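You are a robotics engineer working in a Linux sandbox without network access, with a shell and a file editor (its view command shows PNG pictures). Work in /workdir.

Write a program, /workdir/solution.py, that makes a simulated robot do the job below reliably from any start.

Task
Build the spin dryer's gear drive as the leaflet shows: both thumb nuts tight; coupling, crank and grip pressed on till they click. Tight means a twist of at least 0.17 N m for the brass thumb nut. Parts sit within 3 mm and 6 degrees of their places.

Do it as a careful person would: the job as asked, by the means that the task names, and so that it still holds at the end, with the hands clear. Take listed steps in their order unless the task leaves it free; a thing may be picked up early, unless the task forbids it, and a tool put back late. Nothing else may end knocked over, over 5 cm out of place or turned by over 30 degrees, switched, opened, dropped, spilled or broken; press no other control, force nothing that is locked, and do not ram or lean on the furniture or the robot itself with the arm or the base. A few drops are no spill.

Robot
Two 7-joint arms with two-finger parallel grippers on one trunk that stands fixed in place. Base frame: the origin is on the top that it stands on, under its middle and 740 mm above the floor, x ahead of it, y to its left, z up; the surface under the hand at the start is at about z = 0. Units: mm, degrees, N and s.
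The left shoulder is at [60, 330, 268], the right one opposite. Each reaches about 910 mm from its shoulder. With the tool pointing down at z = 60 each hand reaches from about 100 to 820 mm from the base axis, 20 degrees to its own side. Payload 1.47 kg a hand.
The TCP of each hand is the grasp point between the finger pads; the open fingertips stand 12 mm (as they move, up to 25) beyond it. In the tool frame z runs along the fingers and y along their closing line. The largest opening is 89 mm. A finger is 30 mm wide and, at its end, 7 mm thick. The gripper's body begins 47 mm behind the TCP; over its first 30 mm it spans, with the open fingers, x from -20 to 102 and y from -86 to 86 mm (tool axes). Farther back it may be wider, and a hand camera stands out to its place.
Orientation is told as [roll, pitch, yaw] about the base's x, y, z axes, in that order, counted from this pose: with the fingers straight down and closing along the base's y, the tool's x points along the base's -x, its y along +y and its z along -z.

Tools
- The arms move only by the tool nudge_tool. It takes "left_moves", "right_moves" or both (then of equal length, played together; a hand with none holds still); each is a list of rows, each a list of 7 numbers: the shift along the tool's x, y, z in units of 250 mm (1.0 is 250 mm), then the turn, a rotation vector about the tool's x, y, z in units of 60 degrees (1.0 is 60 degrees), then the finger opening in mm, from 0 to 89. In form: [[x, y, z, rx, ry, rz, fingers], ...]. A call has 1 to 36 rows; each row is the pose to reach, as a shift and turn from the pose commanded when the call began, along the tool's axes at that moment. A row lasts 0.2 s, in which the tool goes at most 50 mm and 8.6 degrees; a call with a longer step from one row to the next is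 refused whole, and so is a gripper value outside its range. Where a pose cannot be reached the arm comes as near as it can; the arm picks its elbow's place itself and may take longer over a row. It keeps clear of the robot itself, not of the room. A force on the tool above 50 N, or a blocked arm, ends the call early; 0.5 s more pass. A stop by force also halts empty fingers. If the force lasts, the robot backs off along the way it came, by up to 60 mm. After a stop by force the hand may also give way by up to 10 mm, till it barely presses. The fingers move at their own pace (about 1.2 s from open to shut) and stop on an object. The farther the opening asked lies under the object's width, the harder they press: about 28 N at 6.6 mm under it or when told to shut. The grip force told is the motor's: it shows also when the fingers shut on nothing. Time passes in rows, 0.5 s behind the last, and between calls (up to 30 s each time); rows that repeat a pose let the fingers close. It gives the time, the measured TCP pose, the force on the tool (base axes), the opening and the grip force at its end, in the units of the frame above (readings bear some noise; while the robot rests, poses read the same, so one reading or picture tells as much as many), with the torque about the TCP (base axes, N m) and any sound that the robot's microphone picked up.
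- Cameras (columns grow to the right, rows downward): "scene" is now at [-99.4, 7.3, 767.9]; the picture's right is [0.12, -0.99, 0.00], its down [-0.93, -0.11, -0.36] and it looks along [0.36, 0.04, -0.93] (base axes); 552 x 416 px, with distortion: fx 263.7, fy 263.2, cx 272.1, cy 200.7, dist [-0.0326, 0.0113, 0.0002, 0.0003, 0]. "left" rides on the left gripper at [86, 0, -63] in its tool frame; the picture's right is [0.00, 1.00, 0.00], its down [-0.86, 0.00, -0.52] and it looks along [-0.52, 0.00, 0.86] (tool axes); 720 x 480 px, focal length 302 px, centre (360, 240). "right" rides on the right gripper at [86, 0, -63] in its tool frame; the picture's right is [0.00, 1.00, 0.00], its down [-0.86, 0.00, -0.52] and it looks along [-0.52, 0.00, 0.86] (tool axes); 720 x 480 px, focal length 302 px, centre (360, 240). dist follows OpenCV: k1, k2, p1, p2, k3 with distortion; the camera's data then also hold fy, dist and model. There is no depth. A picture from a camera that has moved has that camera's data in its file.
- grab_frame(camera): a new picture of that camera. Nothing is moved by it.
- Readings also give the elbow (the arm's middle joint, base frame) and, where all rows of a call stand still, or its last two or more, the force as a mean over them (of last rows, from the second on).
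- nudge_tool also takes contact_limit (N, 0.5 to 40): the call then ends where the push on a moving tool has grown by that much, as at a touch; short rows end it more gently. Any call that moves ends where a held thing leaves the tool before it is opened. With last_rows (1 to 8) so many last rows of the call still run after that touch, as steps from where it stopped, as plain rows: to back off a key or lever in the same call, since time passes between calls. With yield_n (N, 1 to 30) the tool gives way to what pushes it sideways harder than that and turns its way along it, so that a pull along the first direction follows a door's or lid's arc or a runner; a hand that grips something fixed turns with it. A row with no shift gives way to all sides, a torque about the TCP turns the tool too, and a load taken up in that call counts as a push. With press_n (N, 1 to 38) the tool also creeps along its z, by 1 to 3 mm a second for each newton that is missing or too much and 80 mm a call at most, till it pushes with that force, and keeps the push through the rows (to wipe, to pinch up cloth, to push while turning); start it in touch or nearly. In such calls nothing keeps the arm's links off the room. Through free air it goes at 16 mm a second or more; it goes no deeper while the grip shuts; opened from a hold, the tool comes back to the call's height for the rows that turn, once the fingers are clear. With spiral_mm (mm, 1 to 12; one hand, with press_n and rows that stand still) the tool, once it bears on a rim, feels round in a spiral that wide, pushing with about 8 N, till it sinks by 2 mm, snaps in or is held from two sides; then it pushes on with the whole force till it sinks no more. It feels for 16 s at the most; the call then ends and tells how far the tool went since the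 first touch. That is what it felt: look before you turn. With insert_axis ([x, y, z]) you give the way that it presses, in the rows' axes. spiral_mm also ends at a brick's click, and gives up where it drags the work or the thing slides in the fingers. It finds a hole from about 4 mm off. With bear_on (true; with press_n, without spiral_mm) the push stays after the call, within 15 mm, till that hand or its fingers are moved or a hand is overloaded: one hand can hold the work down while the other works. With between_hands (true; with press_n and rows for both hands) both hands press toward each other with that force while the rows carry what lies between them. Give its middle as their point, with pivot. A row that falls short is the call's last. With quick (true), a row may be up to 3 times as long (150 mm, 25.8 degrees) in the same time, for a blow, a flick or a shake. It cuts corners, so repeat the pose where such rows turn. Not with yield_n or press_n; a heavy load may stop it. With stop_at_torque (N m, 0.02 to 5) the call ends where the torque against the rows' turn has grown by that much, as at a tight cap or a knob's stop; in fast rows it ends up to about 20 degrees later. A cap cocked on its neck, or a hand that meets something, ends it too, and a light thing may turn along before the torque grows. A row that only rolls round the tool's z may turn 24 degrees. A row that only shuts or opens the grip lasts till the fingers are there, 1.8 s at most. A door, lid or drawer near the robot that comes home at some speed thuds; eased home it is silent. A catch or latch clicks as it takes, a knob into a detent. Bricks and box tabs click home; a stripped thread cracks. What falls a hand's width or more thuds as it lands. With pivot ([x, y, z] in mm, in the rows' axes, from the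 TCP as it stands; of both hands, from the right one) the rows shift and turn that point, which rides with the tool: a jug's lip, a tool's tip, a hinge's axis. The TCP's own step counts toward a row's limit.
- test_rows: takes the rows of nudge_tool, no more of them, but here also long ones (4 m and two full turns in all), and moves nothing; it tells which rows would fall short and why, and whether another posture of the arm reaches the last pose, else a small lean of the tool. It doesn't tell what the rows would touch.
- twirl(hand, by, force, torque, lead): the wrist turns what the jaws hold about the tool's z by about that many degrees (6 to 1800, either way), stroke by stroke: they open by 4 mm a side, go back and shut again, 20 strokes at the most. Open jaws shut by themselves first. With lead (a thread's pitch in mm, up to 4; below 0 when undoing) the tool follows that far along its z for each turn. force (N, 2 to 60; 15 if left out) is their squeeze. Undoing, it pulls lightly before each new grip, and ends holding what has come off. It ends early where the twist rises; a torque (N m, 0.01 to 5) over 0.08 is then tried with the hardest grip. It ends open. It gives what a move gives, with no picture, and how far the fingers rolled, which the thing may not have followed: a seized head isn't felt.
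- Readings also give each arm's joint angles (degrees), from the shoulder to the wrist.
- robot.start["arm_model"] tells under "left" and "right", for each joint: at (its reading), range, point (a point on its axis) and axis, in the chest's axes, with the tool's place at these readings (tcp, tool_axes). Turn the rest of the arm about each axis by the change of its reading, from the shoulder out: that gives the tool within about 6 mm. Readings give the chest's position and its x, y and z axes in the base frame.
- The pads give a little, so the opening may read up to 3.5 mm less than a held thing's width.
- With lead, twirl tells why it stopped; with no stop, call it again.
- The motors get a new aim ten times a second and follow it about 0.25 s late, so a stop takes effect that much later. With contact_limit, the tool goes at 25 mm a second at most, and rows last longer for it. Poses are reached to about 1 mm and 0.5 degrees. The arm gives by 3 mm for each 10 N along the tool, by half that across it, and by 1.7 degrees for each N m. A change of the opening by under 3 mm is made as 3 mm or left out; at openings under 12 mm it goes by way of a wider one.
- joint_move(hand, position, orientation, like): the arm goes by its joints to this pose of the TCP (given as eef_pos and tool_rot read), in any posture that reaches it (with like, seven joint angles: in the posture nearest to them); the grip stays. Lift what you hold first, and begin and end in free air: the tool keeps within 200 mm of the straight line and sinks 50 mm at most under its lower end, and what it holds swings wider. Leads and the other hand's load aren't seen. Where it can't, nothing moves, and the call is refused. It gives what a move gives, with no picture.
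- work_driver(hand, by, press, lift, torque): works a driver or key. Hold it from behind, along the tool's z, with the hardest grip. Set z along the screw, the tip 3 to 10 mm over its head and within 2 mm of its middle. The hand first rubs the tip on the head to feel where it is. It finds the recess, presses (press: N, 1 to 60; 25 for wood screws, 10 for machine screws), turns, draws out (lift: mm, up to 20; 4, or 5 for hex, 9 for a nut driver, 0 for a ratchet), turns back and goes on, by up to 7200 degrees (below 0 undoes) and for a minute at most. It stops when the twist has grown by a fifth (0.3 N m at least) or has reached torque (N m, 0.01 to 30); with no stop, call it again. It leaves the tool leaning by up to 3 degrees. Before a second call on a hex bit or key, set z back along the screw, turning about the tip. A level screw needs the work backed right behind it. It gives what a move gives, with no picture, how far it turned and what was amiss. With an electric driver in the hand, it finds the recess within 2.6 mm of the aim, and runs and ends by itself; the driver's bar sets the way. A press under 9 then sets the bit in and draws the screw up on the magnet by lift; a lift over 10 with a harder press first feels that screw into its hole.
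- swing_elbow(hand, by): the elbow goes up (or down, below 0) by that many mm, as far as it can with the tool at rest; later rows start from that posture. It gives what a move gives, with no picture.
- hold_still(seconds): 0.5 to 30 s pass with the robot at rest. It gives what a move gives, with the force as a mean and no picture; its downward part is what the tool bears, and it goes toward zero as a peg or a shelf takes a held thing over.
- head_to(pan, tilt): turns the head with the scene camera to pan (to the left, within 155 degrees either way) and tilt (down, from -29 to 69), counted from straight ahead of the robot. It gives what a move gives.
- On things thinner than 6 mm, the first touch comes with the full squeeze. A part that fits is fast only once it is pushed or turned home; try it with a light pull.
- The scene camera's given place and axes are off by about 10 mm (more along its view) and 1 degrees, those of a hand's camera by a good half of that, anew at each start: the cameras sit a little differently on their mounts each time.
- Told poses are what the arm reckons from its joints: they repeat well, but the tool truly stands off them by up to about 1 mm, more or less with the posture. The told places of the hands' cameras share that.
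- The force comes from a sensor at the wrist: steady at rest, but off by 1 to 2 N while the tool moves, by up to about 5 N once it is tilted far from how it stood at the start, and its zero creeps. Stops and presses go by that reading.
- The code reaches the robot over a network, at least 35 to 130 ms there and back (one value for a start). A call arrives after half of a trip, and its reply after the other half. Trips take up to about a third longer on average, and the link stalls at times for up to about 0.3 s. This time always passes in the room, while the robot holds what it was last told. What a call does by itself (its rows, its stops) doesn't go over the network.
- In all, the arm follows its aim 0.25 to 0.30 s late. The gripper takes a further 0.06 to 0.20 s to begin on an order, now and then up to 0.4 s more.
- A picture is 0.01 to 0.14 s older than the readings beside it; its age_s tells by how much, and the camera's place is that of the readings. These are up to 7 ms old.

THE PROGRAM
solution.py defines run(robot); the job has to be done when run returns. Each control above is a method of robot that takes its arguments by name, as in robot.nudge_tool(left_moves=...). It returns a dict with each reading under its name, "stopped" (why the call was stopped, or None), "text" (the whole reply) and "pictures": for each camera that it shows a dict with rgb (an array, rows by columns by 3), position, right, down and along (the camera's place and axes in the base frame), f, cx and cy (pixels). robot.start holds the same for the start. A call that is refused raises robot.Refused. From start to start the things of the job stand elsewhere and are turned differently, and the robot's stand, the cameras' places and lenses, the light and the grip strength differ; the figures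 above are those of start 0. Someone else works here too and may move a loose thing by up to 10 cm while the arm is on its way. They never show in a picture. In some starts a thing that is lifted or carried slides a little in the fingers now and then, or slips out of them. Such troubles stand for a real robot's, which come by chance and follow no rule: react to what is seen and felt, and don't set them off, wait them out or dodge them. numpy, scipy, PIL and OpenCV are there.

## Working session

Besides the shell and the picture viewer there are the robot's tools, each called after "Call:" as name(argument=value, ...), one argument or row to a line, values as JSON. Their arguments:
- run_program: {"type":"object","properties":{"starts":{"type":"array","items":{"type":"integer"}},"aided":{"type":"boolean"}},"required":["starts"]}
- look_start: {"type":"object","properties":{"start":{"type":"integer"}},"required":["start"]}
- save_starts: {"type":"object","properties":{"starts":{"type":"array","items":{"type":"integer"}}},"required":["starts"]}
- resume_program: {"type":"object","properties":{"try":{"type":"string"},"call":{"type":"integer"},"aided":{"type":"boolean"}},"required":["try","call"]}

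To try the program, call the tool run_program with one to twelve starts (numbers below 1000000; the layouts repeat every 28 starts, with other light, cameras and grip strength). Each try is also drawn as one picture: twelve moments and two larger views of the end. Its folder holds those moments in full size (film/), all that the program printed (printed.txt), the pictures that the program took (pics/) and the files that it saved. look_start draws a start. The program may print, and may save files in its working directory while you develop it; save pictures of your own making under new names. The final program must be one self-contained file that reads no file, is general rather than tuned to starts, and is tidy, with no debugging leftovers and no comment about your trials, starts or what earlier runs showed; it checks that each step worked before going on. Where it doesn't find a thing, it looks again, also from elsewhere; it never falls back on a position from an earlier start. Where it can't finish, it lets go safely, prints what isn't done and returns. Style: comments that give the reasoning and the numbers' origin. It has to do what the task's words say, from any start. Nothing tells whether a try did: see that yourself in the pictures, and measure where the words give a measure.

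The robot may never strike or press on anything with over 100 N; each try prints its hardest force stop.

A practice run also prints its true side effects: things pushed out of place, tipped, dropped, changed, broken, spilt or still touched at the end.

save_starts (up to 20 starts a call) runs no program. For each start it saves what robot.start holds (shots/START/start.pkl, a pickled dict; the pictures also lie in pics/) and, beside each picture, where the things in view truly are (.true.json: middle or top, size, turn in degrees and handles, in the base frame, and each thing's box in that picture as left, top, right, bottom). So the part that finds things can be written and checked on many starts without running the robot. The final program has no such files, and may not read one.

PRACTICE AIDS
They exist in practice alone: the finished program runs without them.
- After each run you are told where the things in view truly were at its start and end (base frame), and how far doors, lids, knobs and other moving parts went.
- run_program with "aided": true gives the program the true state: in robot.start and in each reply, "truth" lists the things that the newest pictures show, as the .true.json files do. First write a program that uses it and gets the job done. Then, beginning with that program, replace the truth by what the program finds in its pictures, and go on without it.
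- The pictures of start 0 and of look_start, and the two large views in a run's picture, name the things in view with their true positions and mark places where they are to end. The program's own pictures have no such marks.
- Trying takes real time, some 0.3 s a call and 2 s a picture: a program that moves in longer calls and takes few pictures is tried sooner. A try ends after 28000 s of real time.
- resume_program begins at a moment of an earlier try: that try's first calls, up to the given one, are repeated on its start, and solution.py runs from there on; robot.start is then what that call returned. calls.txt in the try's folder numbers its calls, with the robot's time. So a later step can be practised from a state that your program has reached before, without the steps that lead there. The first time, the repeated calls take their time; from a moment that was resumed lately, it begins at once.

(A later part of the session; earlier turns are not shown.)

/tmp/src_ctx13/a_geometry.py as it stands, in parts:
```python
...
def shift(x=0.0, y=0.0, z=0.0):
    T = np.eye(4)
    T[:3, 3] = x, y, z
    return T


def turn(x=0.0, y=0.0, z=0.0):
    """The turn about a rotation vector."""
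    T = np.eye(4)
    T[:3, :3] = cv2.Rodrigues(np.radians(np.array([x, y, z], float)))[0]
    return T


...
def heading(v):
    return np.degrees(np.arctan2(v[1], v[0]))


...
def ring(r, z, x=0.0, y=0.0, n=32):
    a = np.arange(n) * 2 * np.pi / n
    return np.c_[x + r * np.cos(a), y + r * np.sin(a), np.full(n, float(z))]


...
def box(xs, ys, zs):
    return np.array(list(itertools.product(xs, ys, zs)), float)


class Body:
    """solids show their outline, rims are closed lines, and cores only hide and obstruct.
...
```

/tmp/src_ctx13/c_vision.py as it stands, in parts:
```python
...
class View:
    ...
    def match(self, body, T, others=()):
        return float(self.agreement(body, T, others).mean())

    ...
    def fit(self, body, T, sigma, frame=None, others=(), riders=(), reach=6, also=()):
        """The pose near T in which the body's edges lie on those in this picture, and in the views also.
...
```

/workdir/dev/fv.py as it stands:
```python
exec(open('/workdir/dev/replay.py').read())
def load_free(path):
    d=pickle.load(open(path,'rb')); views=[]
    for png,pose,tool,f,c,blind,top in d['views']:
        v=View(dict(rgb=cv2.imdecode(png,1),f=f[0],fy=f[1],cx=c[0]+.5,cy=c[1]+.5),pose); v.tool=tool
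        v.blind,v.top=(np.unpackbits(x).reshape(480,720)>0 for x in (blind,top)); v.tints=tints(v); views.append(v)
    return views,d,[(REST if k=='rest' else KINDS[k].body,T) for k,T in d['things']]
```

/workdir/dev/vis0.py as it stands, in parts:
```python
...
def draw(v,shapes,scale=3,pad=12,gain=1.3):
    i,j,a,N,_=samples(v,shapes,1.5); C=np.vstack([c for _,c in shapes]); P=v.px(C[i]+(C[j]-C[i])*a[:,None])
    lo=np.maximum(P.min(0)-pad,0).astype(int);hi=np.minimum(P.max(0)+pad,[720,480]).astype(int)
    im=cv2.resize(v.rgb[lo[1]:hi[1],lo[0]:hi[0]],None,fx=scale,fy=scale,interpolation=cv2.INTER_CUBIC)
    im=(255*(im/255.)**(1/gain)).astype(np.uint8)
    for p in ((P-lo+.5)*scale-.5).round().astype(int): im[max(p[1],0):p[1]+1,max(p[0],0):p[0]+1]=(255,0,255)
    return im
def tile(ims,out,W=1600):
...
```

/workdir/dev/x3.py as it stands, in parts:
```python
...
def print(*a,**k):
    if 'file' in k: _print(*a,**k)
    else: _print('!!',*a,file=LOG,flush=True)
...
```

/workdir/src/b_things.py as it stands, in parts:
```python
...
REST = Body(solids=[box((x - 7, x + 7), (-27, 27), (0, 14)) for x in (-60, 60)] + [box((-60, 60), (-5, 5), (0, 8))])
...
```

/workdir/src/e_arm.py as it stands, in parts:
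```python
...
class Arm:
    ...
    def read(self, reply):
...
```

```bash
cd /workdir && export OMP_NUM_THREADS=1 OPENBLAS_NUM_THREADS=1; cat > /tmp/t.py <<'EOF'
exec(open('/workdir/dev/fv.py').read())
ims=[]
for p in ['runs/044_start183/206_bridge_free.pkl','runs/044_start183/256_bridge_free.pkl']:
    views,d,others=load_free(p); T=dict(d['things'])['rest']; others=[o for o in others if o[0] is not REST]; t0=time.time()
    fits=[views[0].fit(REST,shift(*o)@T,[5,5,0,0,0,8],others=others,reach=15,also=views[1:]) for o in [(0,0,0),*ring(12,0,n=6),*ring(24,0,n=12)]]
    sc=[np.mean([v.match(REST,U,others) for v in views]) for U in fits]; U=fits[np.argmax(sc)]
    print(np.round(sc,2),U[:3,3],heading(U[:,0]),[(t['centre'],t['yaw'],t.get('size')) for t in d['truth'] if 'rest' in t['name']],time.time()-t0)
    ims+=[draw(v,[(REST,U)],2,10) for v in views]
tile(ims,'/workdir/dev/v.png')
EOF
python /tmp/t.py
```

```text
[0.35 0.35 0.26 0.26 0.18 0.32 0.32 0.28 0.22 0.16 0.22 0.14 0.19 0.2  0.22 0.24 0.26 0.2  0.25] [ 309.49 -446.9     0.  ] -91.50283863521993 [([311.0, -448.0, 7.0], -91.0, [135.0, 50.0, 14.0])] 1.8666672706604004
[0.19 0.17 0.15 0.24 0.23 0.23 0.16 0.32 0.27 0.16 0.14 0.22 0.14 0.22 0.13 0.21 0.2  0.29 0.32] [ 328.08 -452.25    0.  ] -91.08638755517836 [([329.0, -448.0, 7.0], -91.0, [135.0, 50.0, 14.0])] 1.8108317852020264
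```

View /workdir/dev/v.png

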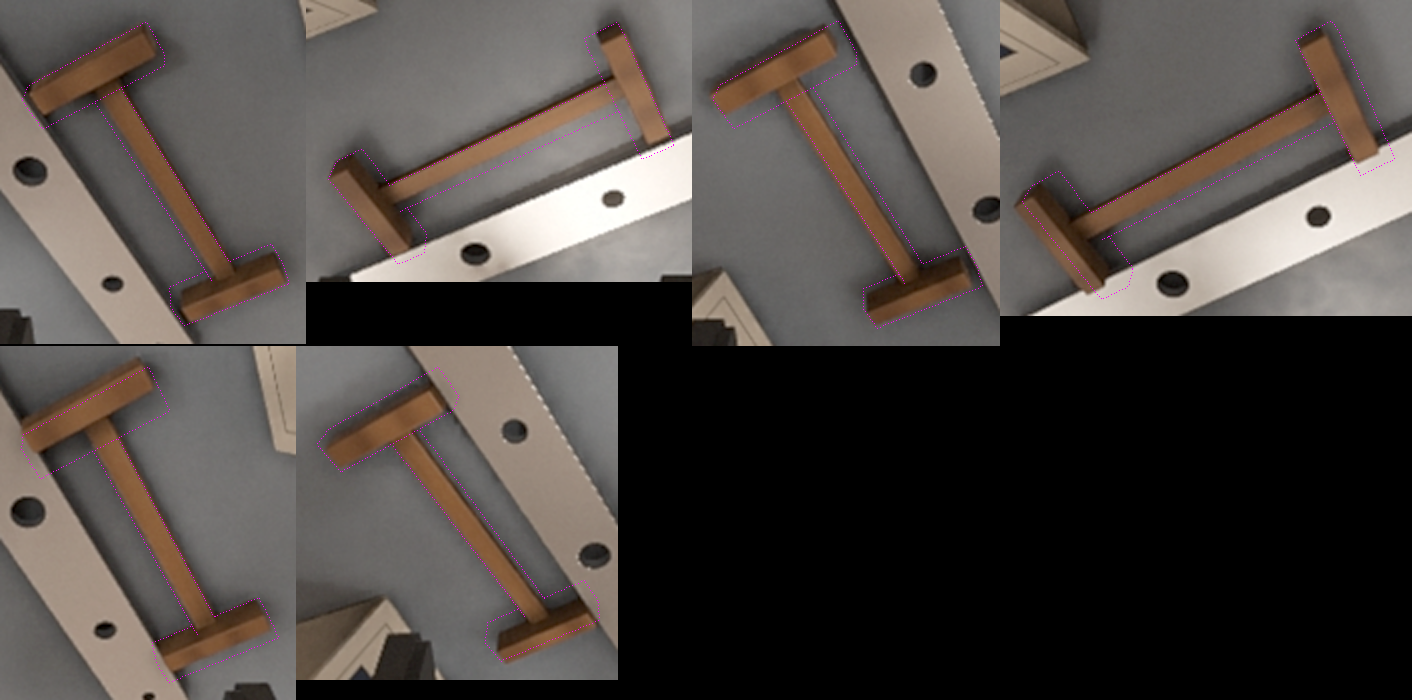

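```bash
cd /workdir && export OMP_NUM_THREADS=1 OPENBLAS_NUM_THREADS=1; cat > /tmp/t.py <<'EOF'
exec(open('/workdir/dev/fv.py').read())
data=[]
for p in ['runs/044_start183/206_bridge_free.pkl','runs/044_start183/256_bridge_free.pkl']:
    views,d,others=load_free(p); t=[t for t in d['truth'] if 'rest' in t['name']][0]; data.append([views,shift(*t['centre'][:2])@turn(z=t['yaw'])])
def make(p): return Body(solids=[box((x-p['w'],x+p['w']),(-p['y'],p['y']),(0,14)) for x in(-p['x'],p['x'])]+[box((-60,60),(-p['b'],p['b']),(0,p['h']))])
def score(p):
    body=make(p); out=[]
    for views,T in data:
        T=views[0].fit(body,T,[2,2,0,0,0,2],reach=4,also=views[1:]); out+=[v.match(body,T) for v in views]
    return np.mean(out)
p=dict(x=62.5,w=5,y=25,b=4,h=4); best=score(p)
for step in (1,1,.5,.5,.25):
    for k in p:
        for s in (step,-step):
            q=dict(p); q[k]+=s; sc=score(q)
            if sc>best: p,best=q,sc; break
print(p,best)
EOF
python /tmp/t.py
```

```text
{'x': 61.75, 'w': 3.25, 'y': 24.5, 'b': 4, 'h': 3} 0.4966902250462182
```

```bash
cd /workdir && export OMP_NUM_THREADS=1 OPENBLAS_NUM_THREADS=1; sed -i '/^p=dict/,$d' /tmp/t.py; cat >> /tmp/t.py <<'EOF'
for p in (dict(x=62.5,w=5,y=25,b=4,h=3),dict(x=62.5,w=5,y=25,b=4,h=4),dict(x=63.5,w=4,y=25,b=4,h=3),dict(x=62.5,w=4,y=25,b=4,h=3),dict(x=62.5,w=4.7,y=24.7,b=4,h=3)): print(p,score(p))
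body=make(dict(x=62.5,w=5,y=25,b=4,h=3)); views,T=data[0]; T=views[0].fit(body,T,[2,2,0,0,0,2],reach=4,also=views[1:])
tile([draw(v,[(body,T)],3,8) for v in views],'/workdir/dev/v.png')
EOF
python /tmp/t.py
```

```text
{'x': 62.5, 'w': 5, 'y': 25, 'b': 4, 'h': 3} 0.4662951069026903
{'x': 62.5, 'w': 5, 'y': 25, 'b': 4, 'h': 4} 0.45395117516151634
{'x': 63.5, 'w': 4, 'y': 25, 'b': 4, 'h': 3} 0.43027213279586146
{'x': 62.5, 'w': 4, 'y': 25, 'b': 4, 'h': 3} 0.47815937864985475
{'x': 62.5, 'w': 4.7, 'y': 24.7, 'b': 4, 'h': 3} 0.49590678701516805
```

View /workdir/dev/v.png

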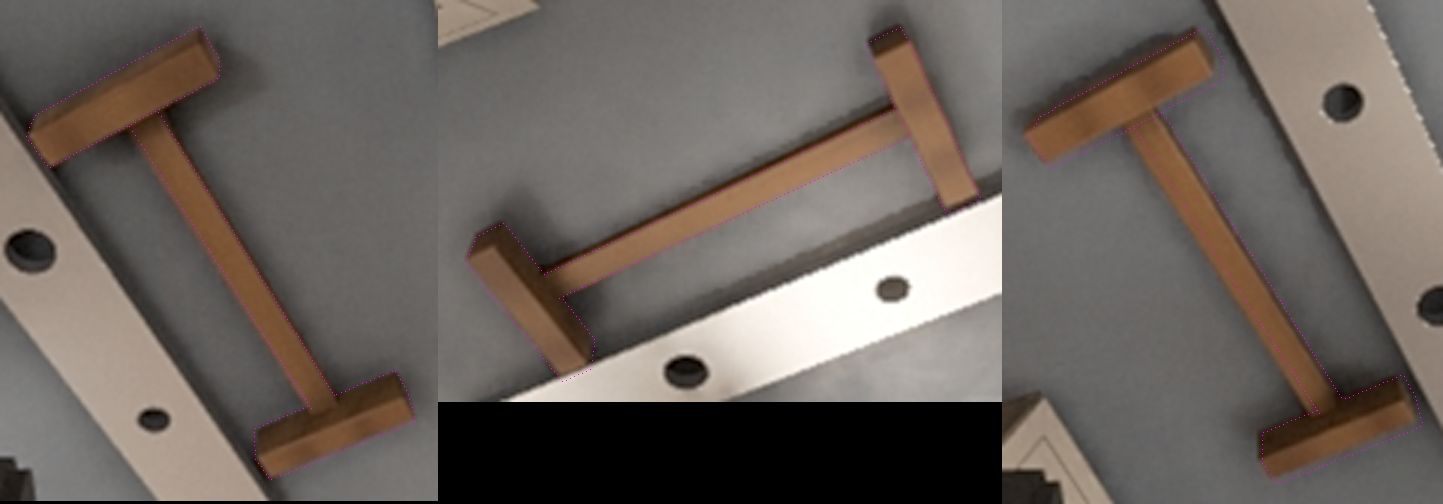

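```bash
cd /workdir && wc src/*.py && cat src/b_things.py
```

```text
   143    625   5210 src/a_geometry.py
   149   1158   8439 src/b_things.py
   159   1000   7946 src/c_vision.py
   269   1979  15567 src/d_room.py
   226   1730  12535 src/e_arm.py
   275   1952  15031 src/f_bench.py
   234   1504  12500 src/g_search.py
   362   2783  20693 src/h_handling.py
   441   2924  23823 src/i_fitting.py
    10     40    323 src/y_run.py
  2268  15695 122067 total

# ---------------------------------------------------------------------------------------------
# The things. Sizes were measured in close pictures; a part's origin is the middle of its foot
# and its z is its axis as mounted.
# ---------------------------------------------------------------------------------------------

def teeth(n, z, phase=0.0):
    """The outline of a gear of module 1.5, with a tooth on x when phase is 0."""
    a = (np.arange(n)[:, None] + phase + [-0.3, -0.22, -0.08, 0.08, 0.22, 0.3]) * 2 * np.pi / n
    r = 0.75 * n + np.array([-1.9, 0, 1.5, 1.5, 0, -1.9])
    return np.c_[(r * np.cos(a)).ravel(), (r * np.sin(a)).ravel(), np.full(6 * n, float(z))]


def hexagon(r, z):
    return carry(turn(z=30), ring(r, z, n=6))


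def oblong(x, y, z):
    return np.array([[-x, -y, z], [x, -y, z], [x, y, z], [-x, y, z]], float)


PLATE_TOP, PILLAR_TOP, STUD_TOP, STUD_X = 10.0, 44.6, 63.0, 88.0
PIN_X = {"yellow": -29.95, "white": 6.55, "pinion": 39.9}
PIN_TOP = {"yellow": 40.0, "white": 44.4, "pinion": 35.9}
PINS = Body(solids=[lathe([(2.82, 10), (2.82, PIN_TOP[k] - 1), (1.8, PIN_TOP[k])], PIN_X[k], 0, 16) for k in PIN_X])
FITTINGS = Body(
    solids=[lathe([(3.63, 10), (3.63, 12.4), (2.2, 13.2)], x, y, 16)
            for x in (-70, 70) for y in (-29.1, 29.1)]
    + PINS.solids
    + [drum(7.9, PLATE_TOP, PILLAR_TOP, x) for x in (-STUD_X, STUD_X)]
    + [lathe([(2.9, PILLAR_TOP), (2.9, STUD_TOP - 1), (1.9, STUD_TOP)], x, 0, 16)
       for x in (-STUD_X, STUD_X)],
    cores=[box((-104.3, 104.3), (-39.26, 39.26), (0, PLATE_TOP))])
# The plate's bevelled rim shows as a double line: good for finding the base, not for measuring it.
BASE = Body(FITTINGS.solids, [oblong(104.3, 39.26, PLATE_TOP)], FITTINGS.lumps[-1:])

REST = Body(solids=[box((x - 7, x + 7), (-27, 27), (0, 14)) for x in (-60, 60)] + [box((-60, 60), (-5, 5), (0, 8))])


class Kind:
    """What is known of one kind of part.

    tint: the ranges of its colour against the top (see tints).
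    tilts: the turns about its x in which it can come to rest, the usual one first.
    hold: its width between the pads, the lowest that the fingers may go on it, and its top there.
    spare_holds: more such, each with its x, that only serve to carry it.
    rights: the tilt from which it safely tips upright, well under that at which it would balance on its rim.
    pitch: the turn from one of its teeth to the next.
    mark: the piece of it that a later part has to mate with, and that piece's pitch.
    """

    def __init__(self, name, body, tint, tilts, hold=None, pitch=0, mark=None, round=True, spare_holds=(), rights=0):
        self.name, self.body, self.tint, self.hold, self.spare_holds = name, body, tint, hold, spare_holds
        self.pitch, self.mark, self.round, self.rights = pitch, mark, round, rights
        # Without teeth, dogs and flats, it looks the same however it is turned on its pin.
        self.plain = Body(solids=[lump for lump in body.solids if len(lump) > 32], cores=body.lumps)
        self.telling = body  # the edges by which it is known
        self.two_ended = 180 in tilts  # whether it is easily taken to be the other way up
        self.rests = [shift(z=-carry(turn(x=a), body.points)[:, 2].min()) @ turn(x=a) for a in tilts]


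# The yellow gear's tip. Like the crank's hole, it has a flat towards x.
HEX = Body(solids=[np.vstack([hexagon(5.75, 52), hexagon(5.75, 60.4), hexagon(4.3, 62)])],
           rims=[hexagon(5.75, 60.4), hexagon(4.3, 62)])
PLANK = box((-103, 103), (-16, 16), (0, 7))
HOLES = Body(rims=[ring(r, z, x) for r, x in ((3.4, -STUD_X), (7.4, PIN_X["yellow"]), (5.35, PIN_X["pinion"]), (3.4, STUD_X))
                   for z in (0, 7)], cores=[PLANK])  # the bridge's
CRANK_ARM = 61.0
BLACK = (-9, -0.45), (-0.02, 0.45), (-0.08, 0.08)
PALE = (-0.6, 9), (0.13, 0.55), (-0.08, 0.08)
KINDS = {
    "base": Kind("base", BASE, ((-9, 0.2), (-9, -0.2), (-0.2, 0.2)), [0], round=False),
    "pinion": Kind(
        "red pinion",
        Body(solids=[drum(6.3, 8.2, 32.3), drum(4.75, 32.3, 47), lathe([(3.5, 47), (3.5, 55), (2.5, 56)])],
             rims=[teeth(12, 8.2), teeth(12, 0)], cores=[drum(10, 0, 8.2)]),
        ((-9, 9), (0.4, 9), (-9, -0.12)), [0, 98.5], (12.6, 14, 32), 30,
        (Body(rims=[teeth(12, 8.2), teeth(12, 0)], cores=[drum(8, 0, 8.2), drum(6.3, 8.2, 32.3)]), 30),
        spare_holds=[(12.6, 8.2, 32, 0), (20.7, 0, 8.2, 0)], rights=17),
    "white": Kind(
        "white double gear",
        Body(solids=[drum(6.2, 20.5, 32)], rims=[teeth(32, 8.2), teeth(32, 0), teeth(12, 20.5), ring(3.0, 32)],
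             cores=[drum(25, 0, 8.2), drum(9, 8.2, 20.5)]),
        PALE, [0, 129], (12.4, 21.5, 32), 11.25, (Body(rims=[teeth(12, 20.5)], cores=[drum(6.2, 20.5, 32)]), 30),
        spare_holds=[(51, 0, 8.2, 0)], rights=47),
    "spacer": Kind(
        "black spacer", Body(solids=[drum(9, 0, 12.8)], rims=[ring(9, 12.8), ring(3.8, 12.8), ring(3.8, 0)]),
        BLACK, [0, 90], (18, 3, 12.8)),
    "yellow": Kind(
        "yellow crank gear",
        Body(solids=[drum(10, 8, 20.5), drum(6.9, 20.5, 52), *HEX.solids],
             rims=[teeth(36, 8, 0.5), teeth(36, 0, 0.5), *HEX.rims], cores=[drum(28, 0, 8)]),
        ((-9, 9), (0.65, 9), (0.15, 9)), [0, 113.4], (13.8, 30, 52), 10, (HEX, 60),
        spare_holds=[(57, 0, 8, 0)], rights=38),
    "bridge": Kind(
        "silver bridge plate",
        Body(solids=[PLANK], rims=[oblong(103, 16, 7), oblong(103, 16, 0), *HOLES.rims]),
        PALE, [0], (32, -3, 7), round=False, spare_holds=[(32, -3, 7, x) for x in (-55, -22, 22, 55)], rights=50),
    "nut": Kind(
        "brass thumb nut",
        Body(solids=[drum(12.4, 5, 13), drum(6, 0, 5)],
             rims=[ring(12.4, 13), ring(2.9, 13), ring(12.4, 5), ring(6, 0), ring(2.9, 0)]),
        ((-9, 9), (0.6, 9), (0.03, 9)), [0, 90, 180], (24.8, 3, 13)),
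    "coupling": Kind(
        "green coupling",
        Body(solids=[drum(10.85, 0, 11.2)]
             + [carry(turn(z=a), box((5.2, 10.4), (-2.15, 2.15), (11.2, 16))) for a in (0, 120, 240)],
             rims=[ring(4.6, 0), ring(10.85, 0), ring(10.85, 11.2)]),
        ((-9, 9), (-0.3, 0.45), (0.17, 9)), [0, 90, 180], (21.7, 3, 11), 120),
    "crank": Kind(
        "grey crank",
        Body(solids=[drum(12, 0, 12.2), drum(8.8, 0, 12.1, 61), box((5, 61), (-6.3, 6.3), (0.4, 10.3)),
                     lathe([(3.95, 12.1), (3.95, 36.5), (3, 37.5)], 61)], rims=[hexagon(5.9, 12.2), hexagon(5.9, 0)]),
        ((-1.4, 9), (0.07, 0.45), (-0.08, 0.08)), [0], (24, 3, 12), round=False,
        spare_holds=[(7.9, 14, 36, CRANK_ARM)]),  # its pin, by which it is stood up
    "grip": Kind(
        "black crank grip",
        Body(solids=[lathe([(10.95, 0), (10.95, 34.8), (7.9, 37.9)])], rims=[ring(4.5, 0)]),
        BLACK, [90, 0, 180], (21.9, 15, 34), spare_holds=[(21.9, 2, 20, 0)]),
}
ORDER = ("pinion", "white", "spacer", "yellow", "bridge", "nut", "nut", "coupling", "crank", "grip")  # the leaflet's
CRANK_WEB = (29, 0.4, 10.3)  # x and the two faces of the web between hub and boss
# The bridge's straight sides would fit anywhere along it, and their bevel shows about a pixel off.
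KINDS["bridge"].plain = KINDS["bridge"].telling = HOLES
KINDS["bridge"].rests.insert(0, shift(z=14))  # on its rest
# On its side the crank lies on hub and boss, whose radii differ by 3.2 mm.
KINDS["crank"].rests[:0] = [shift(z=12) @ turn(y=3) @ turn(x=side) for side in (-90, 90)]


def fingertip(opening):
    """How far the tips stand beyond the TCP: the fingers swing on links 55 mm long."""
    return np.sqrt(55 ** 2 - (35.465 - (88.8 - min(opening, 88.8)) / 2) ** 2) - 29.48


def fingers(opening):
    """Both fingers in the tool frame: blade, pad and rib, and the knuckles that hide them."""
    def slab(half, corner, ys, end):
        a = np.radians([0, 30, 60, 90])
        side = np.vstack([np.c_[half - corner + corner * np.cos(a), end - corner + corner * np.sin(a)],
                          [half, -54.5]])
        return np.array([[s * x, y, z] for x, z in side for s in (1, -1) for y in ys])

    def both(lumps):
        return [(v + [0, opening / 2, fingertip(opening)]) * [1, s, 1] for v in lumps for s in (1, -1)]

    return Body(solids=both([slab(15.93, 3.91, (2.08, 6.93), 0), slab(14.61, 2.69, (0.08, 2.08), -1.33),
                             box((-7.82, 7.82), (2.08, 13.91), (-54.5, -11.56))]),
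                cores=both([box((-18, 18), (-3, 34), (-77.5, -39.5))]), matt=True)
```

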